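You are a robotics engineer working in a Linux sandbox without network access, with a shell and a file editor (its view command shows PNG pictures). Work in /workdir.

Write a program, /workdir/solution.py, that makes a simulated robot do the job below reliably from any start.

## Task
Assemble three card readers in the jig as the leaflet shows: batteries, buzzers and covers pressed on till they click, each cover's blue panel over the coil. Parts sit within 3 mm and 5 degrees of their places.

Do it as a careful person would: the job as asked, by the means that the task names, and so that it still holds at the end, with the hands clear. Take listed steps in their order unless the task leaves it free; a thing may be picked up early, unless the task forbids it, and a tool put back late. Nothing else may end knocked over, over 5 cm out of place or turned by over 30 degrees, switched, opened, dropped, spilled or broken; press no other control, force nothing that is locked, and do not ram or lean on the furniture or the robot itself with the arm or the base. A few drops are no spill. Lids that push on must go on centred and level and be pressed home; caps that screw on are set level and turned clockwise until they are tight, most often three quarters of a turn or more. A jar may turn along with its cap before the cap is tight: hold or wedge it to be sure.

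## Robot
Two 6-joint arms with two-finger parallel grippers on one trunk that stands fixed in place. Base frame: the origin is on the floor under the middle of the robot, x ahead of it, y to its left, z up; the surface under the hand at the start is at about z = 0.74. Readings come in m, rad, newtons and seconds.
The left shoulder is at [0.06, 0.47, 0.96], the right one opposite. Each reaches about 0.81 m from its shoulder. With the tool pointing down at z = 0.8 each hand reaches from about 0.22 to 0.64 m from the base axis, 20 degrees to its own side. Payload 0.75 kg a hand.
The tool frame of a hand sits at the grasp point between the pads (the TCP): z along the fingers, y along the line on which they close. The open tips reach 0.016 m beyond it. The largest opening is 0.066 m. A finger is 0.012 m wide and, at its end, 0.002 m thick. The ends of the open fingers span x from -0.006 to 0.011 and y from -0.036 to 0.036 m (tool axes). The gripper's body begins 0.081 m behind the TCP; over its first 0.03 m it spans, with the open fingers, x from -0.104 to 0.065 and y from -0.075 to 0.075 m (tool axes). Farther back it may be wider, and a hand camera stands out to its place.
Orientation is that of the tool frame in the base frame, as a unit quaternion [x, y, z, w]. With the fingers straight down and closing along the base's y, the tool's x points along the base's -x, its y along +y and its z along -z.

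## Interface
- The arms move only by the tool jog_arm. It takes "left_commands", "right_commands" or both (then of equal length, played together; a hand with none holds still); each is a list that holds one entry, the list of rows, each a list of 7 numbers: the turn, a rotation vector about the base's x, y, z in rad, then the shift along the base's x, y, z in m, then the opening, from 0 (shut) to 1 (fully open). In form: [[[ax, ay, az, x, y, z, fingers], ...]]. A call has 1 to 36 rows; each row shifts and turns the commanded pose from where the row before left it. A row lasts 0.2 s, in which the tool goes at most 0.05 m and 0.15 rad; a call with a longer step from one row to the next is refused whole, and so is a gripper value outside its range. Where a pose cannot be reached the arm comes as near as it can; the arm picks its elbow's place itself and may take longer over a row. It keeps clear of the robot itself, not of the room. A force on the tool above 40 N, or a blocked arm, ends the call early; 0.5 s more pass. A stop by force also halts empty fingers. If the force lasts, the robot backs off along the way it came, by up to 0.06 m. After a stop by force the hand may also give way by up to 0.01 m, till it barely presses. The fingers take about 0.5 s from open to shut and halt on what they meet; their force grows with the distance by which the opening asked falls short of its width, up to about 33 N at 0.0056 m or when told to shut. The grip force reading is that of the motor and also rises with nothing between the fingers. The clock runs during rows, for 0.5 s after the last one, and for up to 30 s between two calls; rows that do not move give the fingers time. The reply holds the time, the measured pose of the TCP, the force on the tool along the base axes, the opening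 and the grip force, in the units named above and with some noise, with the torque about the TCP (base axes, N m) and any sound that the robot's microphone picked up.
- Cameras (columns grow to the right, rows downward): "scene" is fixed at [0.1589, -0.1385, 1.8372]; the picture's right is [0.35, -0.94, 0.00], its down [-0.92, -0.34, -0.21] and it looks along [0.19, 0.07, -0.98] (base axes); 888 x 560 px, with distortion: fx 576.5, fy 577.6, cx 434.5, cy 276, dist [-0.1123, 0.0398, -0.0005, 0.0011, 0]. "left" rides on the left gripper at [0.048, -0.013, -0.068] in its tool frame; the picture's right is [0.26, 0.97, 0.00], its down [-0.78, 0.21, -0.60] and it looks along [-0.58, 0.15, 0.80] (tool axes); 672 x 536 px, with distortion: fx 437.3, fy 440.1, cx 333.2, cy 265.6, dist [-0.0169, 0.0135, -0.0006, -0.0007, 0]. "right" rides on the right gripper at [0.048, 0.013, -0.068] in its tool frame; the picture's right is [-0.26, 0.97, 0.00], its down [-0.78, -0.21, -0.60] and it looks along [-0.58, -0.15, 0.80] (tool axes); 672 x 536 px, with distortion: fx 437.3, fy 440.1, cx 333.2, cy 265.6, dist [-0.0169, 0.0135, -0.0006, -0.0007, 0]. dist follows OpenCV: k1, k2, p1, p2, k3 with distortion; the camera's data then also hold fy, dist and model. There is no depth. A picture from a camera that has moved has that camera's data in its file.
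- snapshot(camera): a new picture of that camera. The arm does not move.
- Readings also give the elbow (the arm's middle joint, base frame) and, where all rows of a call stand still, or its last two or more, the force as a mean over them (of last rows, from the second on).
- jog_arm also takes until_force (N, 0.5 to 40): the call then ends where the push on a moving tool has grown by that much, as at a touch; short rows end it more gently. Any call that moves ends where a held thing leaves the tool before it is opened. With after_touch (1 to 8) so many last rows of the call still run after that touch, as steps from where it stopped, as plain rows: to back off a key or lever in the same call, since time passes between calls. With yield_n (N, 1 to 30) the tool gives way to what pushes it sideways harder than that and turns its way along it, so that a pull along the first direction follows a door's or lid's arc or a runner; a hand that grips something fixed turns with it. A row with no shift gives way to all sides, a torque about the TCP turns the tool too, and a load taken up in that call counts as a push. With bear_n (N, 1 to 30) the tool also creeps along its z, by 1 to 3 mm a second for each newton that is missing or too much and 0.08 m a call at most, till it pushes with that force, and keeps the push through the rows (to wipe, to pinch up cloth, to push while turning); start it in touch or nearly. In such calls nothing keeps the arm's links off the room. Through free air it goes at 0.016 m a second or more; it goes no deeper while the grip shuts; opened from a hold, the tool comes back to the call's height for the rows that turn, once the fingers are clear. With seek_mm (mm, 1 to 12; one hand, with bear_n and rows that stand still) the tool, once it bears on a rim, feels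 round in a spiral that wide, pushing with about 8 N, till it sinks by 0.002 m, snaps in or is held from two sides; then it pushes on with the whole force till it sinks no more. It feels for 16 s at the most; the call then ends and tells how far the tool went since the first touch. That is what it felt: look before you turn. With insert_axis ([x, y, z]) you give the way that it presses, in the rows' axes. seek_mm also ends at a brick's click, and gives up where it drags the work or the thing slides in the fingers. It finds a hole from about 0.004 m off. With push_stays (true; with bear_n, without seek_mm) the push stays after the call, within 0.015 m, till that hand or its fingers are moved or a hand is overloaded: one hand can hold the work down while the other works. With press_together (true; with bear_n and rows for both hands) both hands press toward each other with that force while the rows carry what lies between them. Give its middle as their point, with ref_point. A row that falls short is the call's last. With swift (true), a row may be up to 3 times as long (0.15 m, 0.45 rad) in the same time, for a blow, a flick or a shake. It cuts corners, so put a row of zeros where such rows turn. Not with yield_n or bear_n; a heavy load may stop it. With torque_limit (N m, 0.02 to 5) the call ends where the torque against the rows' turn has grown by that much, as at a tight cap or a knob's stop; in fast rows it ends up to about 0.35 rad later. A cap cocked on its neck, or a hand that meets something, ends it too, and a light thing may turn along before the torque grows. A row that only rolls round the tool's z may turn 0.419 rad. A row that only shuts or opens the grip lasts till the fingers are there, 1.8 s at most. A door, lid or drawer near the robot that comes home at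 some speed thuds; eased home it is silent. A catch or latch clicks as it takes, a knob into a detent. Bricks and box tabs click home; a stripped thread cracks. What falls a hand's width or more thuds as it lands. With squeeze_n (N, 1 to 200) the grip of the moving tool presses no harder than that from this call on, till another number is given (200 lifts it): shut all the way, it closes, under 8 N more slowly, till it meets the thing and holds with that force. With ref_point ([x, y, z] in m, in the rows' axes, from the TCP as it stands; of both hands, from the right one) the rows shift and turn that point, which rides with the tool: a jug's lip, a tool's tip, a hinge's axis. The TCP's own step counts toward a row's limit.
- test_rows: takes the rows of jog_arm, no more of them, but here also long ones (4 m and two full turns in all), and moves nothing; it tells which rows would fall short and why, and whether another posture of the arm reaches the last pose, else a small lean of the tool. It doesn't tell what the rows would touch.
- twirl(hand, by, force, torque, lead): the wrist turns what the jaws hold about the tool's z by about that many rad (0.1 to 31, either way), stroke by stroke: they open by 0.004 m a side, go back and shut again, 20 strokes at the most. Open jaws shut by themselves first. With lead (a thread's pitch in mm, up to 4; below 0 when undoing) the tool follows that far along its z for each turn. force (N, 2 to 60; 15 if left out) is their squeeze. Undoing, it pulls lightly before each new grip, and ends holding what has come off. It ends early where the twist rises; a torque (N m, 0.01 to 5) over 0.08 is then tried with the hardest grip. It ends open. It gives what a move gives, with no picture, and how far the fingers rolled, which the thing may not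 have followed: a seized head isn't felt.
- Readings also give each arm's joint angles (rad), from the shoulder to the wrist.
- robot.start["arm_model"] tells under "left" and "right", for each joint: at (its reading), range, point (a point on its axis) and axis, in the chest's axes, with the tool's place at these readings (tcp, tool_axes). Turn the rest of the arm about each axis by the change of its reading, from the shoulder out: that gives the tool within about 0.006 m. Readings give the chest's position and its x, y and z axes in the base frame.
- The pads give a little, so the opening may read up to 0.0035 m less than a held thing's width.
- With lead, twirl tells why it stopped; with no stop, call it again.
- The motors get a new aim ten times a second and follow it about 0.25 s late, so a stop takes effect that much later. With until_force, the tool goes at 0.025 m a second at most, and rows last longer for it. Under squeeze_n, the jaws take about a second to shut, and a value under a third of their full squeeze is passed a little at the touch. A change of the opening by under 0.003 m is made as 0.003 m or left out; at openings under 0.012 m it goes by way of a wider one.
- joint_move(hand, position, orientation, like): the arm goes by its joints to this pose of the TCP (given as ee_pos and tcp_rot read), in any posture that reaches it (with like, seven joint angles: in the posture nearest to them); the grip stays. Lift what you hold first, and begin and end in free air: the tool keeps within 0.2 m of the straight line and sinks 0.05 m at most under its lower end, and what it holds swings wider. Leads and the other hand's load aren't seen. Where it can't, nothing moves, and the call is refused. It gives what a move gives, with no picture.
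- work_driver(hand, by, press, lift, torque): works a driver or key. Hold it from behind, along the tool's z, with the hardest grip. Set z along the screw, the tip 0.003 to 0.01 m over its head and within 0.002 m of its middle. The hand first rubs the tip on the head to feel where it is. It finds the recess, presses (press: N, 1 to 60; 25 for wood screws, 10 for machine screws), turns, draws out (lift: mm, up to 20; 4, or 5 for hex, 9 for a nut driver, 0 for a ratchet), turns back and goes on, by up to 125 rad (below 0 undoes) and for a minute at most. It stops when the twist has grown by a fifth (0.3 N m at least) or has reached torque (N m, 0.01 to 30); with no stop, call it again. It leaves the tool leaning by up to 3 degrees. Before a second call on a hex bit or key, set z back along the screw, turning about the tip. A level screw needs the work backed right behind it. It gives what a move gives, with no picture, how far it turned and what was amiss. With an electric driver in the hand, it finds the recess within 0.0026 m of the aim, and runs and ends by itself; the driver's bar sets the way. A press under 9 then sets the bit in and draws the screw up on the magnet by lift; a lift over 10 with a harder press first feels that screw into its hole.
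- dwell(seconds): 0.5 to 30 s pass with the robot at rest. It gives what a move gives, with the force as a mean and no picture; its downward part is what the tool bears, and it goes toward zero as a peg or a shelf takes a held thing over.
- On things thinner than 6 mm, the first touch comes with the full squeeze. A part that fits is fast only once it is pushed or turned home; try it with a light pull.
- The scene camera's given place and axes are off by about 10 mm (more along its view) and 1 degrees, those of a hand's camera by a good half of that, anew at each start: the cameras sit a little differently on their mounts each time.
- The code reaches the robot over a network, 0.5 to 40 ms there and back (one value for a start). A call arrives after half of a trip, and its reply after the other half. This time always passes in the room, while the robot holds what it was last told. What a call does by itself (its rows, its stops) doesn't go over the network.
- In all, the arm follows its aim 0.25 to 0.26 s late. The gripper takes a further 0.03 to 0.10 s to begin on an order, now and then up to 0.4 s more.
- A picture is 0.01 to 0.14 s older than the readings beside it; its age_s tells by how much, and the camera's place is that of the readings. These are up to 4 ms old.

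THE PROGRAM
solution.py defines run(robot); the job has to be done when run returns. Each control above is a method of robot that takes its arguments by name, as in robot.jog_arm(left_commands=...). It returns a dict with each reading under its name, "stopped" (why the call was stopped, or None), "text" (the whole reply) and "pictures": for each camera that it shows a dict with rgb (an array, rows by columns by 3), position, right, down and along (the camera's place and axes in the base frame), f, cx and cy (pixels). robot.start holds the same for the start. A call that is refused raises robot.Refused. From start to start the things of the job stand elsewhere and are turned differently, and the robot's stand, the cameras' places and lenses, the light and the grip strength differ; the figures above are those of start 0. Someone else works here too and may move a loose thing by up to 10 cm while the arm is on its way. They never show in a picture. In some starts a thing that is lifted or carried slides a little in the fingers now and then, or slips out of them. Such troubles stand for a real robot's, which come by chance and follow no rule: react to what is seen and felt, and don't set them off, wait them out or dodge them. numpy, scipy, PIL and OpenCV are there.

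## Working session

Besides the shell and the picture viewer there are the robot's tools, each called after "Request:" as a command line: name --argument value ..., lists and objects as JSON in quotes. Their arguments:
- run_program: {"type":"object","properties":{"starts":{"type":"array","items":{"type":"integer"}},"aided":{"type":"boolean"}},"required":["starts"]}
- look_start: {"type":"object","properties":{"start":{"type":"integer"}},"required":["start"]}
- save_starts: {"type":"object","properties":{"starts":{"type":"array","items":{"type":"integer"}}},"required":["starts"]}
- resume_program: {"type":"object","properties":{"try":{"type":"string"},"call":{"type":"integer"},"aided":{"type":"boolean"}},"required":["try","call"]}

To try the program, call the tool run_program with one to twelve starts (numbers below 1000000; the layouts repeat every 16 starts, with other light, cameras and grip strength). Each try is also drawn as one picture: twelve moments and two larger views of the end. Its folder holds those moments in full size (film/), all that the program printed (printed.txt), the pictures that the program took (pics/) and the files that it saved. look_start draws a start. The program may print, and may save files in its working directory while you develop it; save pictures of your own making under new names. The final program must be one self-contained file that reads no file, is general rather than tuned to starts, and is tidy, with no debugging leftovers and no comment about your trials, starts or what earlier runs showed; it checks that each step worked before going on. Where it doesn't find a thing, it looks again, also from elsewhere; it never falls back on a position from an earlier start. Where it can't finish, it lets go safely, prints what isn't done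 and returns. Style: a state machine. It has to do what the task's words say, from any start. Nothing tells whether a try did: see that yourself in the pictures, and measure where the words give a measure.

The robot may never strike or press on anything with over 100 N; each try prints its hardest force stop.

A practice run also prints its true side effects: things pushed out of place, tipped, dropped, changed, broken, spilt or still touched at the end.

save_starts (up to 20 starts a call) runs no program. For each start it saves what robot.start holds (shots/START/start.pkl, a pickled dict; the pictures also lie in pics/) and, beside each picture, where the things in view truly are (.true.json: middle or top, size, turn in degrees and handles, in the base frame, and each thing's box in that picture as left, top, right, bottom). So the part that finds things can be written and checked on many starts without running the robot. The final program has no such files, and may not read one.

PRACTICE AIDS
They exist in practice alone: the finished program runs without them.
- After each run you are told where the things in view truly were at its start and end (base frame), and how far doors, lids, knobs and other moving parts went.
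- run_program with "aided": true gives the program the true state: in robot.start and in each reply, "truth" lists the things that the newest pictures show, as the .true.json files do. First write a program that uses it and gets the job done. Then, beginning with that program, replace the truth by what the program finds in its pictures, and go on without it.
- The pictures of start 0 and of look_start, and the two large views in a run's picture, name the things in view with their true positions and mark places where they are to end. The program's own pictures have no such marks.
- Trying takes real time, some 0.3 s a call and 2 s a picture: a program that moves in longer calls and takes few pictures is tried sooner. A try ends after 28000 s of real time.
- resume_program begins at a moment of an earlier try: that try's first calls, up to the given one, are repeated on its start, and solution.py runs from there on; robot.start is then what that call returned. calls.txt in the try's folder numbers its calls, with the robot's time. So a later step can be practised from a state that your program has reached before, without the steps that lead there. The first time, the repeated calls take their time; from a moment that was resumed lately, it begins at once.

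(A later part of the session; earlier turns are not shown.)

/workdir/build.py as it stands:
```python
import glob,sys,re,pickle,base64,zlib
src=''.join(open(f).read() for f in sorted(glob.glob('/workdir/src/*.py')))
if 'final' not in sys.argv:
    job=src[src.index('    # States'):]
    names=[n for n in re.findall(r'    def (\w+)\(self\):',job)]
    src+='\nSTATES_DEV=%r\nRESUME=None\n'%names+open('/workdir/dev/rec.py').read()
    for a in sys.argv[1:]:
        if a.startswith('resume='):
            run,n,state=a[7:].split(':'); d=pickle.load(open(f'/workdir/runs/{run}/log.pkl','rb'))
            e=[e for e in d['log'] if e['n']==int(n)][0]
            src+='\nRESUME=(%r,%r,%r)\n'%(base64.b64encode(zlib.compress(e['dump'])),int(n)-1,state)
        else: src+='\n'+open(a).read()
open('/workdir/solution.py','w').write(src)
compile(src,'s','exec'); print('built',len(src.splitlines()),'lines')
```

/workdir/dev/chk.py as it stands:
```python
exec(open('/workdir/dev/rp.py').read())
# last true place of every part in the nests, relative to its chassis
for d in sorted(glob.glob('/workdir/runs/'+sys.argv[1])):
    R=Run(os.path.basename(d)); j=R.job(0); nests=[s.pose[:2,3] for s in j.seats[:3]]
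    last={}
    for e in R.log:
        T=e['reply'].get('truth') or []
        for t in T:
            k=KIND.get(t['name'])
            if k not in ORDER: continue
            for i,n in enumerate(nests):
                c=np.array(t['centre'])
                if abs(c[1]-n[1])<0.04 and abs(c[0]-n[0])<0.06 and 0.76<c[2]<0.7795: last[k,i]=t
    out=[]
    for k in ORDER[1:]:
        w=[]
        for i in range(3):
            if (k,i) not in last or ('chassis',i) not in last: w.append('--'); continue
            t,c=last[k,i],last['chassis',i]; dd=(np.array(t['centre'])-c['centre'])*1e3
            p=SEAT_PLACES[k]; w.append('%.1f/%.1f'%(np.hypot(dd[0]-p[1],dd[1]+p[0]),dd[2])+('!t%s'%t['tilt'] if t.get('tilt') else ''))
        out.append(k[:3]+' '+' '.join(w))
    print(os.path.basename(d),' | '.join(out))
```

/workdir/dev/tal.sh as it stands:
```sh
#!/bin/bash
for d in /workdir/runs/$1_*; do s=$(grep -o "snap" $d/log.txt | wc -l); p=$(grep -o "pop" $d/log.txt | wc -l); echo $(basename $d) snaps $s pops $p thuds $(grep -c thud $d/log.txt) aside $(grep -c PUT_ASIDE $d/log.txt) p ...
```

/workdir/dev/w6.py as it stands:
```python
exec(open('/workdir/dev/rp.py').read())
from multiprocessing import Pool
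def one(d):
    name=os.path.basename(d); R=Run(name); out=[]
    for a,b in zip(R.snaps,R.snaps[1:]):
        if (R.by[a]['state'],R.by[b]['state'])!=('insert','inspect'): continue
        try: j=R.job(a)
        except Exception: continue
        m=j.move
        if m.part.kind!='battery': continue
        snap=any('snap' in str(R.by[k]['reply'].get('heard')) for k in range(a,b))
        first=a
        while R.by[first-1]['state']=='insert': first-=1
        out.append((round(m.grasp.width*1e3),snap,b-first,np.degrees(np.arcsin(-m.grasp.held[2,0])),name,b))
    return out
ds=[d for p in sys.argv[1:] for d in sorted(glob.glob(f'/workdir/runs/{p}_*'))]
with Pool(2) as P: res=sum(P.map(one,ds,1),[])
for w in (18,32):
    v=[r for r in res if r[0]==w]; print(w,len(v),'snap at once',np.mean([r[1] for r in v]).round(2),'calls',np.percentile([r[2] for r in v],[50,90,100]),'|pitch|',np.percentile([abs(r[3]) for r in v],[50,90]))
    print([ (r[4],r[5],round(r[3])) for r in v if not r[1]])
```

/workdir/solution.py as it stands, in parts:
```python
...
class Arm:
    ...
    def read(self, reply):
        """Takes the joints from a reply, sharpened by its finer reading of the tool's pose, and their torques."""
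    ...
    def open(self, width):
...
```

Request:
run_program --starts '[194,195,196,197,198,199,200,201,202,203,204,205]' --aided true

```text
start 194: the program ran to its end; ended at 1013 s after 902 calls; force stops 0; side effects: none; picture: runs/036_start194/film.png
truly, at the start (base frame, m): reader chassis middle [0.479, 0.257, 0.749], turned -82.0 degrees; reader board middle [0.363, 0.378, 0.756], turned -93.0 degrees; reader chassis middle [0.53, 0.361, 0.749], turned -104.0 degrees; reader board middle [0.363, 0.3, 0.756], turned -88.0 degrees; reader chassis middle [0.593, 0.496, 0.749], turned 100.0 degrees; reader board middle [0.364, 0.227, 0.756], turned -88.0 degrees; battery pack middle [0.304, 0.063, 0.747], turned 132.0 degrees; buzzer middle [0.29, -0.078, 0.747], turned -84.0 degrees; reader cover middle [0.496, -0.207, 0.75], turned 140.0 degrees; battery pack middle [0.295, 0.157, 0.747], turned 91.0 degrees; buzzer middle [0.336, -0.053, 0.747], turned 164.0 degrees; reader cover middle [0.416, -0.368, 0.75], turned -179.0 degrees; battery pack middle [0.401, 0.056, 0.747], turned 0.0 degrees; buzzer middle [0.334, -0.107, 0.747], turned 157.0 degrees; reader cover middle [0.34, -0.207, 0.75], turned 166.0 degrees; leaflet middle [0.682, 0.06, 0.887], turned -90.0 degrees
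truly, at the end (base frame, m): reader chassis middle [0.508, 0.15, 0.766], turned -90.0 degrees; reader chassis middle [0.507, 0.061, 0.766], turned -90.0 degrees; reader chassis middle [0.507, -0.031, 0.766], turned -90.0 degrees; reader cover middle [0.508, 0.15, 0.777], turned -90.0 degrees; reader cover middle [0.507, 0.061, 0.777], turned -90.0 degrees; reader cover middle [0.507, -0.031, 0.777], turned -90.0 degrees; untested board middle [0.306, -0.746, 0.777], turned -90.0 degrees; untested board middle [0.41, -0.746, 0.777], turned -90.0 degrees; small board tray middle [0.358, -0.82, 0.772], turned -90.0 degrees; untested board middle [0.41, -0.82, 0.777], turned -90.0 degrees
All three card readers are assembled.
END t=1012 calls=902 cpu=101

start 195: the program ran to its end; ended at 983 s after 858 calls; force stops 0; side effects: none; picture: runs/036_start195/film.png
truly, at the start (base frame, m): reader chassis middle [0.478, 0.229, 0.749], turned -115.0 degrees; reader board middle [0.363, 0.328, 0.756], turned -93.0 degrees; reader chassis middle [0.656, 0.354, 0.749], turned 111.0 degrees; reader board middle [0.361, 0.253, 0.756], turned -91.0 degrees; reader chassis middle [0.489, 0.448, 0.749], turned 119.0 degrees; reader board middle [0.36, 0.166, 0.756], turned -89.0 degrees; battery pack middle [0.292, -0.146, 0.747], turned 101.0 degrees; buzzer middle [0.351, 0.036, 0.747], turned -84.0 degrees; reader cover middle [0.399, -0.167, 0.75], turned 76.0 degrees; battery pack middle [0.39, -0.029, 0.747], turned -112.0 degrees; buzzer middle [0.376, 0.082, 0.747], turned -61.0 degrees; reader cover middle [0.639, -0.299, 0.75], turned 2.0 degrees; battery pack middle [0.372, -0.25, 0.747], turned -86.0 degrees; buzzer middle [0.417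, -0.349, 0.747], turned -63.0 degrees; reader cover middle [0.478, -0.454, 0.75], turned 109.0 degrees; leaflet middle [0.666, 0.025, 0.887], turned -89.0 degrees
truly, at the end (base frame, m): reader chassis middle [0.507, 0.009, 0.766], turned -90.0 degrees; reader chassis middle [0.508, -0.08, 0.766], turned -90.0 degrees; reader chassis middle [0.507, 0.1, 0.766], turned -90.0 degrees; reader cover middle [0.508, -0.08, 0.777], turned -90.0 degrees; reader cover middle [0.507, 0.1, 0.777], turned -90.0 degrees; reader cover middle [0.507, 0.009, 0.777], turned -90.0 degrees; untested board middle [0.41, -0.796, 0.777], turned -90.0 degrees
All three card readers are assembled.
END t=983 calls=858 cpu=95

start 196: the program ran to its end; ended at 1134 s after 949 calls; force stops 0; side effects: none; picture: runs/036_start196/film.png
truly, at the start (base frame, m): reader chassis middle [0.692, 0.456, 0.749], turned 142.0 degrees; reader board middle [0.413, 0.278, 0.756], turned -93.0 degrees; reader chassis middle [0.638, 0.239, 0.749], turned -126.0 degrees; reader board middle [0.413, 0.2, 0.756], turned -88.0 degrees; reader chassis middle [0.474, 0.398, 0.749], turned -9.0 degrees; reader board middle [0.413, 0.123, 0.756], turned -89.0 degrees; battery pack middle [0.487, -0.341, 0.747], turned -8.0 degrees; buzzer middle [0.514, -0.473, 0.747], turned 136.0 degrees; reader cover middle [0.428, -0.529, 0.75], turned 134.0 degrees; battery pack middle [0.436, 0.042, 0.747], turned -156.0 degrees; buzzer middle [0.453, -0.431, 0.747], turned 52.0 degrees; reader cover middle [0.604, -0.421, 0.75], turned 5.0 degrees; battery pack middle [0.333, 0.162, 0.747], turned 160.0 degrees; buzzer middle [0.332, -0.037, 0.747], turned 162.0 degrees; reader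 cover middle [0.481, -0.258, 0.75], turned 94.0 degrees; leaflet middle [0.722, -0.071, 0.887], turned -88.0 degrees
truly, at the end (base frame, m): reader chassis middle [0.558, -0.041, 0.766], turned -90.0 degrees; reader chassis middle [0.558, -0.13, 0.766], turned -90.0 degrees; reader chassis middle [0.558, 0.05, 0.766], turned -90.0 degrees; reader cover middle [0.558, 0.05, 0.777], turned -90.0 degrees; reader cover middle [0.558, -0.041, 0.777], turned -90.0 degrees; reader cover middle [0.558, -0.13, 0.777], turned -90.0 degrees; untested board middle [0.356, -0.846, 0.777], turned -90.0 degrees
All three card readers are assembled.
END t=1134 calls=949 cpu=103

start 197: the program ran to its end; ended at 959 s after 895 calls; force stops 0; side effects: none; picture: runs/036_start197/film.png
truly, at the start (base frame, m): reader chassis middle [0.29, 0.105, 0.749], turned -2.0 degrees; reader board middle [0.362, 0.231, 0.756], turned -98.0 degrees; reader chassis middle [0.396, 0.386, 0.749], turned 109.0 degrees; reader board middle [0.363, 0.15, 0.756], turned -88.0 degrees; reader chassis middle [0.535, 0.257, 0.749], turned -128.0 degrees; reader board middle [0.363, 0.072, 0.756], turned -86.0 degrees; battery pack middle [0.296, -0.105, 0.747], turned 92.0 degrees; buzzer middle [0.585, -0.302, 0.747], turned -30.0 degrees; reader cover middle [0.507, -0.288, 0.75], turned -29.0 degrees; battery pack middle [0.331, -0.182, 0.747], turned -68.0 degrees; buzzer middle [0.487, -0.519, 0.747], turned -47.0 degrees; reader cover middle [0.424, -0.4, 0.75], turned -92.0 degrees; battery pack middle [0.467, 0.101, 0.747], turned -139.0 degrees; buzzer middle [0.402, -0.115, 0.747], turned -145.0 degrees; reader cover middle [0.612, -0.465, 0.75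], turned -80.0 degrees; leaflet middle [0.687, -0.097, 0.887], turned -90.0 degrees
truly, at the end (base frame, m): reader chassis middle [0.509, -0.09, 0.766], turned -90.0 degrees; reader chassis middle [0.508, 0.0, 0.766], turned -90.0 degrees; reader board middle [0.53, 0.0, 0.774], turned -90.0 degrees; reader chassis middle [0.509, -0.179, 0.766], turned -90.0 degrees; reader board middle [0.531, -0.09, 0.774], turned -90.0 degrees; reader cover middle [0.509, -0.179, 0.777], turned -90.0 degrees; battery pack middle [0.479, -0.077, 0.774], turned -90.0 degrees; reader cover middle [0.508, 0.0, 0.777], turned -90.0 degrees; battery pack middle [0.478, 0.012, 0.774], turned -89.0 degrees; buzzer middle [0.477, -0.192, 0.773], turned 168.0 degrees; reader cover middle [0.509, -0.09, 0.777], turned -90.0 degrees
All three card readers are assembled.
END t=959 calls=895 cpu=96

start 198: the program ran to its end; ended at 976 s after 910 calls; force stops 0; side effects: none; picture: runs/036_start198/film.png
truly, at the start (base frame, m): reader chassis middle [0.47, 0.144, 0.749], turned 55.0 degrees; reader board middle [0.313, 0.228, 0.756], turned -93.0 degrees; reader chassis middle [0.299, 0.351, 0.749], turned 164.0 degrees; reader board middle [0.313, 0.15, 0.756], turned -88.0 degrees; reader chassis middle [0.421, 0.303, 0.749], turned -7.0 degrees; reader board middle [0.313, 0.072, 0.756], turned -86.0 degrees; battery pack middle [0.321, -0.085, 0.747], turned -140.0 degrees; buzzer middle [0.392, -0.394, 0.747], turned -101.0 degrees; reader cover middle [0.339, -0.336, 0.75], turned -92.0 degrees; battery pack middle [0.341, -0.469, 0.747], turned -46.0 degrees; buzzer middle [0.59, -0.37, 0.747], turned -172.0 degrees; reader cover middle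 [0.46, -0.385, 0.75], turned -8.0 degrees; battery pack middle [0.31, -0.224, 0.747], turned -135.0 degrees; buzzer middle [0.26, -0.118, 0.747], turned -178.0 degrees; reader cover middle [0.442, -0.571, 0.75], turned 33.0 degrees; leaflet middle [0.611, -0.088, 0.887], turned -90.0 degrees
truly, at the end (base frame, m): reader chassis middle [0.458, -0.09, 0.766], turned -90.0 degrees; reader board middle [0.481, -0.179, 0.774], turned -90.0 degrees; reader chassis middle [0.458, -0.18, 0.766], turned -90.0 degrees; reader board middle [0.48, -0.001, 0.774], turned -90.0 degrees; reader chassis middle [0.457, 0.0, 0.766], turned -90.0 degrees; reader board middle [0.48, -0.09, 0.774], turned -90.0 degrees; battery pack middle [0.428, -0.077, 0.774], turned -90.0 degrees; reader cover middle [0.457, 0.0, 0.777], turned -90.0 degrees; reader cover middle [0.458, -0.09, 0.777], turned -90.0 degrees; reader cover middle [0.458, -0.18, 0.777], turned -90.0 degrees
All three card readers are assembled.
END t=976 calls=910 cpu=91

start 199: the program ran to its end; ended at 991 s after 892 calls; force stops 0; side effects: none; picture: runs/036_start199/film.png
truly, at the start (base frame, m): reader chassis middle [0.512, 0.063, 0.749], turned 76.0 degrees; reader board middle [0.36, 0.18, 0.756], turned -90.0 degrees; reader chassis middle [0.493, 0.196, 0.749], turned -167.0 degrees; reader board middle [0.363, 0.1, 0.756], turned -88.0 degrees; reader chassis middle [0.612, 0.252, 0.749], turned 39.0 degrees; reader board middle [0.363, 0.022, 0.756], turned -86.0 degrees; battery pack middle [0.337, -0.133, 0.747], turned 150.0 degrees; buzzer middle [0.385, -0.131, 0.747], turned 159.0 degrees; reader cover middle [0.433, -0.347, 0.75], turned -121.0 degrees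; battery pack middle [0.329, -0.065, 0.747], turned -107.0 degrees; buzzer middle [0.489, -0.446, 0.747], turned -66.0 degrees; reader cover middle [0.374, -0.564, 0.75], turned -89.0 degrees; battery pack middle [0.636, -0.398, 0.747], turned 71.0 degrees; buzzer middle [0.325, -0.288, 0.747], turned -74.0 degrees; reader cover middle [0.499, -0.561, 0.75], turned 180.0 degrees; leaflet middle [0.672, -0.104, 0.887], turned -87.0 degrees
truly, at the end (base frame, m): reader chassis middle [0.509, -0.229, 0.766], turned -90.0 degrees; reader board middle [0.531, -0.229, 0.774], turned -90.0 degrees; reader chassis middle [0.508, -0.051, 0.766], turned -90.0 degrees; reader chassis middle [0.509, -0.14, 0.766], turned -90.0 degrees; battery pack middle [0.479, -0.127, 0.774], turned 91.0 degrees; buzzer middle [0.477, -0.152, 0.773], turned 107.0 degrees; reader cover middle [0.509, -0.14, 0.777], turned -90.0 degrees; battery pack middle [0.479, -0.217, 0.774], turned -90.0 degrees; reader cover middle [0.508, -0.051, 0.777], turned -90.0 degrees; reader cover middle [0.509, -0.229, 0.777], turned -90.0 degrees
All three card readers are assembled.
END t=991 calls=892 cpu=100

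start 200: the program ran to its end; ended at 987 s after 879 calls; force stops 0; side effects: none; picture: runs/036_start200/film.png
truly, at the start (base frame, m): reader chassis middle [0.432, 0.275, 0.749], turned 78.0 degrees; reader board middle [0.313, 0.383, 0.756], turned -92.0 degrees; reader chassis middle [0.472, 0.372, 0.749], turned -85.0 degrees; reader board middle [0.313, 0.3, 0.756], turned -88.0 degrees; reader chassis middle [0.6, 0.511, 0.749], turned -149.0 degrees; reader board middle [0.311, 0.219, 0.756], turned -90.0 degrees; battery pack middle [0.245, 0.147, 0.747], turned 95.0 degrees; buzzer middle [0.523, -0.384, 0.747], turned 10.0 degrees; reader cover middle [0.559, -0.248, 0.75], turned -60.0 degrees; battery pack middle [0.401, -0.153, 0.747], turned 6.0 degrees; buzzer middle [0.316, -0.101, 0.747], turned -136.0 degrees; reader cover middle [0.328, -0.195, 0.75], turned 168.0 degrees; battery pack middle [0.249, -0.013, 0.747], turned 146.0 degrees; buzzer middle [0.593, -0.373, 0.747], turned -29.0 degrees; reader cover middle [0.319, -0.334, 0.75], turned 85.0 degrees; leaflet middle [0.613, 0.06, 0.887], turned -89.0 degrees
truly, at the end (base frame, m): reader chassis middle [0.457, 0.15, 0.766], turned -90.0 degrees; reader chassis middle [0.458, 0.059, 0.766], turned -90.0 degrees; reader chassis middle [0.458, -0.03, 0.766], turned -90.0 degrees; reader cover middle [0.457, 0.15, 0.777], turned -90.0 degrees; reader cover middle [0.458, -0.03, 0.777], turned -90.0 degrees; reader cover middle [0.458, 0.059, 0.777], turned -90.0 degrees; untested board middle [0.256, -0.746, 0.777], turned -90.0 degrees; untested board middle [0.36, -0.746, 0.777], turned -90.0 degrees; small board tray middle [0.308, -0.82, 0.772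], turned -90.0 degrees
All three card readers are assembled.
END t=987 calls=879 cpu=88

start 201: the program ran to its end; ended at 1079 s after 939 calls; force stops 0; side effects: none; picture: runs/036_start201/film.png
truly, at the start (base frame, m): reader chassis middle [0.486, 0.198, 0.749], turned 152.0 degrees; reader board middle [0.363, 0.278, 0.756], turned -93.0 degrees; reader chassis middle [0.275, 0.236, 0.749], turned -179.0 degrees; reader board middle [0.361, 0.2, 0.756], turned -93.0 degrees; reader chassis middle [0.651, 0.432, 0.749], turned -159.0 degrees; reader board middle [0.363, 0.122, 0.756], turned -86.0 degrees; battery pack middle [0.352, -0.03, 0.747], turned -58.0 degrees; buzzer middle [0.299, -0.144, 0.747], turned 69.0 degrees; reader cover middle [0.391, -0.186, 0.75], turned -122.0 degrees; battery pack middle [0.359, -0.348, 0.747], turned -16.0 degrees; buzzer middle [0.29, -0.345, 0.747], turned 83.0 degrees; reader cover middle [0.54, -0.346, 0.75], turned -117.0 degrees; battery pack middle [0.302, 0.025, 0.747], turned -9.0 degrees; buzzer middle [0.487, -0.216, 0.747], turned 50.0 degrees; reader cover middle [0.501, -0.516, 0.75], turned 132.0 degrees; leaflet middle [0.675, -0.003, 0.887], turned -89.0 degrees
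truly, at the end (base frame, m): reader chassis middle [0.507, 0.05, 0.766], turned -90.0 degrees; reader chassis middle [0.508, -0.13, 0.766], turned -90.0 degrees; reader chassis middle [0.508, -0.04, 0.766], turned -90.0 degrees; reader cover middle [0.508, -0.13, 0.777], turned -90.0 degrees; reader cover middle [0.508, -0.04, 0.777], turned -90.0 degrees; reader cover middle [0.507, 0.05, 0.777], turned -90.0 degrees; untested board middle [0.306, -0.846, 0.777], turned -90.0 degrees; untested board middle [0.41, -0.846, 0.777], turned -90.0 degrees
All three card readers are assembled.
END t=1079 calls=939 cpu=99

start 202: the program ran to its end; ended at 998 s after 878 calls; force stops 0; side effects: none; picture: runs/036_start202/film.png
truly, at the start (base frame, m): reader chassis middle [0.433, 0.235, 0.749], turned 80.0 degrees; reader board middle [0.313, 0.326, 0.756], turned -93.0 degrees; reader chassis middle [0.571, 0.305, 0.749], turned -94.0 degrees; reader board middle [0.313, 0.25, 0.756], turned -88.0 degrees; reader chassis middle [0.515, 0.422, 0.749], turned -44.0 degrees; reader board middle [0.313, 0.172, 0.756], turned -86.0 degrees; battery pack middle [0.358, -0.19, 0.747], turned 128.0 degrees; buzzer middle [0.497, -0.17, 0.747], turned -103.0 degrees; reader cover middle [0.362, -0.342, 0.75], turned 134.0 degrees; battery pack middle [0.318, -0.006, 0.747], turned 43.0 degrees; buzzer middle [0.231, -0.056, 0.747], turned -126.0 degrees; reader cover middle [0.534, -0.273, 0.75], turned 47.0 degrees; battery pack middle [0.304, 0.082, 0.747], turned 18.0 degrees; buzzer middle [0.257, -0.303, 0.747], turned -28.0 degrees; reader cover middle [0.439, -0.455, 0.75], turned -100.0 degrees; leaflet middle [0.627, 0.028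, 0.887], turned -93.0 degrees
truly, at the end (base frame, m): reader chassis middle [0.458, 0.009, 0.766], turned -90.0 degrees; reader chassis middle [0.457, -0.08, 0.766], turned -90.0 degrees; reader chassis middle [0.459, 0.099, 0.766], turned -90.0 degrees; reader cover middle [0.458, 0.009, 0.777], turned -90.0 degrees; reader cover middle [0.459, 0.099, 0.777], turned -90.0 degrees; reader cover middle [0.457, -0.08, 0.777], turned -90.0 degrees; untested board middle [0.36, -0.796, 0.777], turned -90.0 degrees; untested board middle [0.256, -0.87, 0.777], turned -90.0 degrees; untested board middle [0.36, -0.87, 0.777], turned -90.0 degrees
All three card readers are assembled.
END t=998 calls=878 cpu=94

start 203: the program ran to its end; ended at 1153 s after 991 calls; force stops 0; side effects: none; picture: runs/036_start203/film.png
truly, at the start (base frame, m): reader chassis middle [0.466, 0.288, 0.749], turned 17.0 degrees; reader board middle [0.413, 0.18, 0.756], turned -97.0 degrees; reader chassis middle [0.637, 0.138, 0.749], turned -105.0 degrees; reader board middle [0.413, 0.1, 0.756], turned -88.0 degrees; reader chassis middle [0.332, 0.205, 0.749], turned 6.0 degrees; reader board middle [0.413, 0.022, 0.756], turned -86.0 degrees; battery pack middle [0.526, 0.097, 0.747], turned 91.0 degrees; buzzer middle [0.452, -0.149, 0.747], turned -117.0 degrees; reader cover middle [0.383, -0.365, 0.75], turned 155.0 degrees; battery pack middle [0.346, -0.101, 0.747], turned 94.0 degrees; buzzer middle [0.537, -0.339, 0.747], turned 36.0 degrees; reader cover middle [0.396, -0.546, 0.75], turned -176.0 degrees; battery pack middle [0.482, 0.045, 0.747], turned 34.0 degrees; buzzer middle [0.534, -0.566, 0.747], turned -38.0 degrees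; reader cover middle [0.501, -0.427, 0.75], turned 16.0 degrees
truly, at the end (base frame, m): reader chassis middle [0.557, -0.23, 0.766], turned -90.0 degrees; reader board middle [0.579, -0.051, 0.774], turned -90.0 degrees; reader chassis middle [0.557, -0.051, 0.766], turned -90.0 degrees; reader board middle [0.58, -0.23, 0.774], turned -90.0 degrees; reader chassis middle [0.557, -0.14, 0.766], turned -90.0 degrees; reader board middle [0.579, -0.141, 0.774], turned -90.0 degrees; battery pack middle [0.527, -0.128, 0.774], turned -90.0 degrees; buzzer middle [0.525, -0.063, 0.773], turned -94.0 degrees; reader cover middle [0.557, -0.14, 0.777], turned -90.0 degrees; battery pack middle [0.527, -0.217, 0.774], turned 90.0 degrees; buzzer middle [0.525, -0.153, 0.773], turned 35.0 degrees; reader cover middle [0.557, -0.051, 0.777], turned -90.0 degrees; battery pack middle [0.527, -0.038, 0.774], turned 89.0 degrees; reader cover middle [0.557, -0.23, 0.777], turned -90.0 degrees
grip: the chassis is not under the hand
insert: the right arm was stopped: stopped in row 2 (right hand): the held thing left the tool; the commanded 
All three card readers are assembled.
END t=1154 calls=991 cpu=132

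start 204: the program ran to its end; ended at 1031 s after 956 calls; force stops 0; side effects: none; picture: runs/036_start204/film.png
truly, at the start (base frame, m): reader chassis middle [0.465, 0.137, 0.749], turned 43.0 degrees; reader board middle [0.313, 0.228, 0.756], turned -93.0 degrees; reader chassis middle [0.54, 0.307, 0.749], turned 64.0 degrees; reader board middle [0.313, 0.15, 0.756], turned -88.0 degrees; reader chassis middle [0.376, 0.33, 0.749], turned -56.0 degrees; reader board middle [0.313, 0.072, 0.756], turned -86.0 degrees; battery pack middle [0.349, -0.029, 0.747], turned 157.0 degrees; buzzer middle [0.41, -0.304, 0.747], turned -168.0 degrees; reader cover middle [0.439, -0.565, 0.75], turned -96.0 degrees; battery pack middle [0.248, -0.005, 0.747], turned -172.0 degrees; buzzer middle [0.34, -0.079, 0.747], turned -11.0 degrees; reader cover middle [0.328, -0.446, 0.75], turned -70.0 degrees; battery pack middle [0.332, -0.154, 0.747], turned 169.0 degrees; buzzer middle [0.493, -0.305, 0.747], turned -164.0 degrees; reader cover middle [0.605, -0.489, 0.75], turned 98.0 degrees; leaflet middle [0.632, -0.09, 0.887], turned -90.0 degrees
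truly, at the end (base frame, m): reader chassis middle [0.459, -0.089, 0.766], turned -90.0 degrees; reader board middle [0.481, -0.18, 0.774], turned -90.0 degrees; reader chassis middle [0.459, -0.179, 0.766], turned -90.0 degrees; reader chassis middle [0.458, 0.0, 0.766], turned -90.0 degrees; reader cover middle [0.459, -0.089, 0.777], turned -90.0 degrees; reader cover middle [0.459, -0.179, 0.777], turned -90.0 degrees; reader cover middle [0.458, 0.0, 0.777], turned -90.0 degrees
All three card readers are assembled.
END t=1031 calls=956 cpu=100

start 205: the program ran to its end; ended at 1090 s after 936 calls; force stops 0; side effects: none; picture: runs/036_start205/film.png
truly, at the start (base frame, m): reader chassis middle [0.531, 0.189, 0.749], turned -125.0 degrees; reader board middle [0.363, 0.278, 0.756], turned -93.0 degrees; reader chassis middle [0.447, 0.386, 0.749], turned 69.0 degrees; reader board middle [0.363, 0.2, 0.756], turned -88.0 degrees; reader chassis middle [0.62, 0.383, 0.749], turned 126.0 degrees; reader board middle [0.363, 0.122, 0.756], turned -86.0 degrees; battery pack middle [0.402, -0.046, 0.747], turned 23.0 degrees; buzzer middle [0.493, -0.236, 0.747], turned 78.0 degrees; reader cover middle [0.66, -0.372, 0.75], turned 4.0 degrees; battery pack middle [0.451, -0.351, 0.747], turned -137.0 degrees; buzzer middle [0.533, -0.392, 0.747], turned -105.0 degrees; reader cover middle [0.312, -0.326, 0.75], turned -174.0 degrees; battery pack middle [0.29, 0.041, 0.747], turned -107.0 degrees; buzzer middle [0.38, 0.014, 0.747], turned -170.0 degrees; reader cover middle [0.331, -0.46, 0.75], turned 99.0 degrees; leaflet middle [0.688, 0.041, 0.887], turned -90.0 degrees
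truly, at the end (base frame, m): reader chassis middle [0.508, -0.04, 0.766], turned -90.0 degrees; reader chassis middle [0.508, 0.05, 0.766], turned -90.0 degrees; reader chassis middle [0.508, -0.13, 0.766], turned -90.0 degrees; reader cover middle [0.508, 0.05, 0.777], turned -90.0 degrees; reader cover middle [0.508, -0.04, 0.777], turned -90.0 degrees; reader cover middle [0.508, -0.13, 0.777], turned -90.0 degrees; untested board middle [0.306, -0.846, 0.777], turned -90.0 degrees; untested board middle [0.41, -0.846, 0.777], turned -90.0 degrees
All three card readers are assembled.
END t=1090 calls=936 cpu=92
```

```bash
cd /workdir && export OMP_NUM_THREADS=1 OPENBLAS_NUM_THREADS=1; dev/tal.sh 036; python3 dev/chk.py '036*'; python3 dev/w6.py 036
```

```text
036_start194 snaps 9 pops 0 thuds 0 aside 0 press 4 search 0 trouble 0
036_start195 snaps 9 pops 0 thuds 0 aside 0 press 3 search 1 trouble 0
036_start196 snaps 9 pops 0 thuds 0 aside 0 press 3 search 1 trouble 0
036_start197 snaps 9 pops 0 thuds 0 aside 0 press 3 search 1 trouble 0
036_start198 snaps 9 pops 0 thuds 0 aside 0 press 3 search 0 trouble 0
036_start199 snaps 9 pops 0 thuds 0 aside 1 press 3 search 0 trouble 0
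036_start200 snaps 9 pops 0 thuds 0 aside 0 press 3 search 0 trouble 0
036_start201 snaps 9 pops 0 thuds 0 aside 0 press 4 search 0 trouble 0
036_start202 snaps 9 pops 0 thuds 0 aside 0 press 3 search 0 trouble 0
036_start203 snaps 9 pops 0 thuds 0 aside 0 press 3 search 1 trouble 2
036_start204 snaps 9 pops 0 thuds 0 aside 0 press 3 search 0 trouble 0
036_start205 snaps 9 pops 0 thuds 0 aside 0 press 3 search 0 trouble 0
036_start194 boa 0.0/8.0 1.4/8.0 1.0/8.0 | bat 0.5/8.0 0.5/8.0 0.5/8.0 | buz 0.5/7.0 0.5/7.0 0.5/7.0 | cov 0.0/11.0 0.0/11.0 0.0/11.0
036_start195 boa 0.0/8.0 1.0/8.0 1.0/8.0 | bat 0.5/8.0 0.5/8.0 0.5/8.0 | buz 0.5/7.0 0.5/7.0 1.1/7.0 | cov 0.0/11.0 0.0/11.0 0.0/11.0
036_start196 boa 1.4/8.0 0.0/8.0 1.0/8.0 | bat 0.5/8.0 0.5/8.0 0.5/8.0 | buz 0.5/7.0 0.5/7.0 0.5/7.0 | cov 0.0/11.0 0.0/11.0 0.0/11.0
036_start197 boa 0.0/8.0 0.0/8.0 0.0/8.0 | bat 0.5/8.0 0.5/8.0 0.5/8.0 | buz 0.5/7.0 0.5/7.0 0.5/7.0 | cov 0.0/11.0 0.0/11.0 0.0/11.0
036_start198 boa 1.4/8.0 0.0/8.0 1.4/8.0 | bat 0.5/8.0 0.5/8.0 0.5/8.0 | buz 0.5/7.0 0.5/7.0 0.5/7.0 | cov 0.0/11.0 0.0/11.0 0.0/11.0
036_start199 boa 1.0/8.0 1.0/8.0 0.0/8.0 | bat 0.5/8.0 0.5/8.0 0.5/8.0 | buz 0.5/7.0 0.5/7.0 0.5/7.0 | cov 0.0/11.0 0.0/11.0 0.0/11.0
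036_start200 boa 1.0/8.0 0.0/8.0 1.0/8.0 | bat 0.5/8.0 0.5/8.0 0.5/8.0 | buz 0.5/7.0 0.5/7.0 0.5/7.0 | cov 0.0/11.0 0.0/11.0 0.0/11.0
036_start201 boa 0.0/8.0 1.0/8.0 1.4/8.0 | bat 0.5/8.0 0.5/8.0 0.5/8.0 | buz 0.5/7.0 0.5/7.0 0.5/7.0 | cov 0.0/11.0 0.0/11.0 0.0/11.0
036_start202 boa 0.0/8.0 0.0/8.0 1.0/8.0 | bat 0.5/8.0 0.5/8.0 0.5/8.0 | buz 0.5/7.0 0.5/7.0 0.5/7.0 | cov 0.0/11.0 0.0/11.0 0.0/11.0
036_start203 boa 0.0/8.0 1.0/8.0 1.0/8.0 | bat 0.5/8.0 0.5/8.0 0.5/8.0 | buz 0.5/7.0 0.5/7.0 0.5/7.0 | cov 0.0/11.0 0.0/11.0 0.0/11.0
036_start204 boa 0.0/8.0 1.0/8.0 1.0/8.0 | bat 0.5/8.0 0.5/8.0 0.5/8.0 | buz 0.5/7.0 0.5/7.0 0.5/7.0 | cov 0.0/11.0 0.0/11.0 0.0/11.0
036_start205 boa 1.0/8.0 0.0/8.0 0.0/8.0 | bat 0.5/8.0 0.5/8.0 0.5/8.0 | buz 0.5/7.0 0.5/7.0 0.5/7.0 | cov 0.0/11.0 0.0/11.0 0.0/11.0
18 36 snap at once 0.97 calls [22.  31.5 47. ] |pitch| [ 5.  27.5]
[('036_start201', 552, -15)]
numpy/_core/fromnumeric.py:3860: RuntimeWarning: Mean of empty slice.
  return _methods._mean(a, axis=axis, dtype=dtype,
numpy/_core/_methods.py:144: RuntimeWarning: invalid value encountered in scalar divide
  ret = ret.dtype.type(ret / rcount)
Traceback (most recent call last):
  File "/workdir/dev/w6.py", line 19, in <module>
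    v=[r for r in res if r[0]==w]; print(w,len(v),'snap at once',np.mean([r[1] for r in v]).round(2),'calls',np.percentile([r[2] for r in v],[50,90,100]),'|pitch|',np.percentile([abs(r[3]) for r in v],[50,90]))
                                                                                                             ~~~~~~~~~~~~~^^^^^^^^^^^^^^^^^^^^^^^^^^^^^^^
IndexError: index -1 is out of bounds for axis 0 with size 0
```

```bash
cd /workdir && cp -r src src_036 && cat pl pf; ./pf 036_start203 "^grip: " 25 | cut -c1-220; echo ------; ./pf 036_start203 "^insert: " 40 | cut -c1-220
```

```text
#!/bin/bash
# pl RUN : printed log without noise
f=$(ls -d /workdir/runs/$1)/log.txt; [ -f $f ] || f=$(dirname $f)/printed.txt
sed -E "s/,? ?'stops so far[^']*'//" $f | grep -v -E '^    #[0-9]+ None \[\]' | sed -E 's/ +/ /g; s/\[ /[/g; s/ cpu[0-9]+//'
#!/bin/bash
# pf RUN pattern [n] : log from the last line matching the pattern, without motion lines
./pl $1 | grep -v -E '^ (line|lower|lean|open)' | awk -v p="$2" '$0~p{n=NR} {a[NR]=$0} END{for(i=n-2;i<=NR;i++)print a[i]}' | head -${3:-40} | cut -c1-170
[#140 197s] GRIP 
 unseen #144 chas(339,41)
grip: the chassis is not under the hand
[#144 200s] RECOVER 
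 unseen #148 chas(339,41)
 forget chas(339,41)
 look #148 r: boar q0.63 s0, batt q0.94 s1
[#148 203s] SEARCH 
 look #150 r: boar q0.89 s0, boar q0.81 s1, boar q0.86 s0, batt q0.96 s1, batt q0.95 s0, batt q1.00 s0, buzz q1.00 s1
 new chas(342,106) chas q0.80 s0 z0 t0 
[#150 210s] PREVIEW 
 look #152 r: jig q0.87 s0
[#152 217s] APPROACH right chas(342,106) pitch -20 -> nest 1 cost 0.4
 look #155 r: chas q0.68 s1, boar q0.85 s1, boar q0.66 s0
[#155 228s] GRIP 
 held #171 q0.58 n1579 s0 [-0.2 0.0 0.4 -0.0 -0.0 -0.1]
 look #171 r: chas q0.58 s0, boar q0.84 s0
[#171 242s] BRING 
[#173 253s] INSERT 
 look #174 r: jig q0.89 s2
 look #179 r: jig q0.90 s1
[#191 269s] INSPECT 
 look #192 r: jig q0.90 s0, chas q0.64 s0
 offset [0.5 -0.3 0.1 -0.3 -0.1 0.1]
[#192 269s] APPROACH left chas(640,137) pitch -30 -> spot [370.0 -50.0] cost 8.6
------
 look #298 r: jig q0.81 s0, chas q0.65 s1, chas q0.81 s0, chas q0.76 s0
 #300 stopped in row 2 (right hand): the held thing left the tool; the commanded pose is now the measured one ['stopped in row 2 (right hand): the held thing left the too
insert: the right arm was stopped: stopped in row 2 (right hand): the held thing left the tool; the commanded pose is now the measured one
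[#300 390s] RECOVER 
 forget boar(577,-142)
 look #305 r: jig q0.85 s0, chas q0.64 s0, chas q0.75 s0, chas q0.74 s0, buzz q0.99 s0
 new boar(581,-141) boar q0.97 s0 z30 t1 FALLEN
[#305 394s] VISIT 
 forget boar(581,-141)
 unseen #307 leaf(723,-141)
 look #307 r: jig q0.74 s1, chas q0.65 s0, chas q0.73 s1
 new boar(581,-141) boar q0.88 s0 z29 t0 FALLEN
 forget boar(581,-141)
 new boar(581,-141) boar q0.88 s0 z29 t0 FALLEN
 offset [90.8 1.1 1.4 -0.1 0.0 0.1]
 offset [0.6 0.2 0.9 -0.3 0.2 -0.3]
[#307 398s] INSPECT 
 unseen #308 leaf(723,-141)
 look #308 r: chas q0.74 s0, boar q0.88 s0, jig q0.76 s0, chas q0.74 s0
 offset [0.6 0.3 1.2 -0.3 0.2 -0.4]
[#308 398s] APPROACH left boar(416,101) pitch 0 -> spot [340.0 -10.0] cost 6.1
 look #311 l: boar q0.95 s2, boar q0.89 s0, batt q1.00 s0, batt q1.00 s1
[#311 414s] GRIP 
 held #329 q0.79 n498 s1 [-0.0 -0.3 0.0 0.1 -0.8 0.4]
 look #329 l: boar q0.79 s1, boar q0.90 s0
[#329 429s] BRING 
[#330 433s] SET_DOWN 
 look #331 l: batt q0.98 s0
 look #341 l: boar q0.95 s1, batt q1.00 s0
[#341 441s] APPROACH right boar(340,-10) pitch -5 -> nest 2 cost 0.0
 look #344 r: boar q0.92 s1
[#344 450s] GRIP 
 held #359 q0.76 n528 s0 [0.0 0.2 0.5 -0.3 -0.3 -0.2]
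 look #359 r: boar q0.76 s0
[#359 462s] BRING 
[#360 467s] INSERT 
 look #361 r: jig q0.89 s0, chas q0.66 s1, chas q0.76 s1, boar q0.92 s1
 look #366 r: jig q0.89 s0, chas q0.73 s0
[#378 482s] INSPECT 
 look #379 r: chas q0.71 s1, boar q0.92 s0, jig q0.88 s0, chas q0.78 s1, boar q0.93 s0
```

```bash
cd /workdir && ./pf 036_start199 "PUT_ASIDE" 25 | cut -c1-220; echo; grep -n '] PRESS' runs/036_start194/log.txt runs/036_start201/log.txt
```

```text
 look #38 l: chas q0.71 s0, chas q0.81 s0
[#38 66s] BRING 
[#38 66s] PUT_ASIDE 
[#39 71s] SET_DOWN 
 look #40 l: 
 look #52 l: chas q0.84 s0
[#52 81s] APPROACH left chas(616,246) pitch -10 -> spot [290.0 30.0] cost 7.2
 look #55 l: chas q0.71 s2
[#55 93s] GRIP 
 held #75 q0.69 n1717 s0 [0.0 -0.7 0.2 -0.3 -0.3 0.0]
 look #75 l: chas q0.69 s0
[#75 110s] BRING 
[#76 118s] SET_DOWN 
 look #77 l: boar q0.59 s1
 look #88 l: chas q0.84 s0, boar q0.65 s1, batt q0.97 s3
[#88 127s] PREVIEW 
 look #91 r: jig q0.89 s2
[#91 139s] APPROACH right chas(290,30) pitch 0 -> nest 1 cost 0.0
 look #93 r: chas q0.83 s1, boar q0.86 s1, boar q0.73 s1
[#93 144s] GRIP 
 held #114 q0.70 n1757 s0 [0.1 -0.3 0.1 -0.7 0.2 -0.0]
 look #114 r: chas q0.70 s0, boar q0.82 s1, boar q0.70 s0
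[#114 162s] BRING 
[#115 167s] INSERT 
 held #116 q0.72 n1678 s2 [0.0 -0.1 -4.2 -0.7 -0.2 0.1]

runs/036_start194/log.txt:393:[#611 665s cpu67] PRESS 
runs/036_start194/log.txt:433:[#669 733s cpu75] PRESS 
runs/036_start194/log.txt:497:[#774 850s cpu88] PRESS 
runs/036_start194/log.txt:564:[#879 985s cpu100] PRESS 
runs/036_start201/log.txt:340:[#552 651s cpu65] PRESS 
runs/036_start201/log.txt:475:[#754 866s cpu83] PRESS 
runs/036_start201/log.txt:519:[#820 932s cpu89] PRESS 
runs/036_start201/log.txt:580:[#916 1051s cpu98] PRESS 
```

```bash
cd /workdir && ls runs/036_start194 | head -20; head -5 runs/036_start194/calls.txt | cut -c1-300; grep -c snap runs/036_start194/calls.txt; cat dev/chk.py; python3 dev/lint.py; df -h /workdir | tail -1
```

```text
calls.txt
film
film.png
log.pkl
log.txt
pics
printed.txt
solution.py
1 2.8 s joint_move
2 5.1 s jog_arm
3 5.8 s joint_move
4 9.0 s jog_arm
5 9.0 s snapshot
128
exec(open('/workdir/dev/rp.py').read())
# last true place of every part in the nests, relative to its chassis
for d in sorted(glob.glob('/workdir/runs/'+sys.argv[1])):
    R=Run(os.path.basename(d)); j=R.job(0); nests=[s.pose[:2,3] for s in j.seats[:3]]
    last={}
    for e in R.log:
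        T=e['reply'].get('truth') or []
        for t in T:
            k=KIND.get(t['name'])
            if k not in ORDER: continue
            for i,n in enumerate(nests):
                c=np.array(t['centre'])
                if abs(c[1]-n[1])<0.04 and abs(c[0]-n[0])<0.06 and 0.76<c[2]<0.7795: last[k,i]=t
    out=[]
    for k in ORDER[1:]:
        w=[]
        for i in range(3):
            if (k,i) not in last or ('chassis',i) not in last: w.append('--'); continue
            t,c=last[k,i],last['chassis',i]; dd=(np.array(t['centre'])-c['centre'])*1e3
            p=SEAT_PLACES[k]; w.append('%.1f/%.1f'%(np.hypot(dd[0]-p[1],dd[1]+p[0]),dd[2])+('!t%s'%t['tilt'] if t.get('tilt') else ''))
        out.append(k[:3]+' '+' '.join(w))
    print(os.path.basename(d),' | '.join(out))
once: ['__str__']
attrs never read: set()
no docstring: ['jig_shape', 'chassis_shape', 'board_shape', 'prism', 'done', '__init__', '__init__', '__init__', '__init__', '__init__', '__init__']
2582 lines
/dev/vda        252G   17G   66G  20% /
```

```bash
cd /workdir && python3 build.py final && python3 -c "import ast;ast.parse(open('solution.py').read())" && head -40 solution.py && grep -n "open(\|pickle\|truth" solution.py | grep -v "arm.open\|def open" ; cp solution.py final_037.py
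```

```text
built 2582 lines
"""Assembles three card readers in the jig: chassis, boards, batteries, buzzers and covers, in that order.

The hands' cameras find each thing by its colours and measure it by fitting its shape to the picture's edges. One
Kalman filter takes in all of these fits, and so learns the errors of the arms and cameras along with the poses of the
things. A planner picks arm, grasp and, where a part is out of one arm's reach, a spot on the bench to hand it over.
The state machine, class Job at the end of this file, checks each step by sight, grip width and the click's sound.
"""
import cv2
import numpy as np
from scipy.spatial import ConvexHull
from scipy.spatial.transform import Rotation

MM = 0.001
DEG = np.pi / 180
TABLE_Z = 0.74
UP = np.array([0.0, 0.0, 1.0])


# ---------------------------------------------------------------- geometry

def spin(vector):
    return cv2.Rodrigues(np.array(vector, float))[0]


def rot_x(angle):
    return spin([angle, 0, 0])


def rot_y(angle):
    return spin([0, angle, 0])


def rot_z(angle):
    return spin([0, 0, angle])


def turn_of(matrix):
    return Rotation.from_matrix(matrix[:3, :3]).as_rotvec()
```

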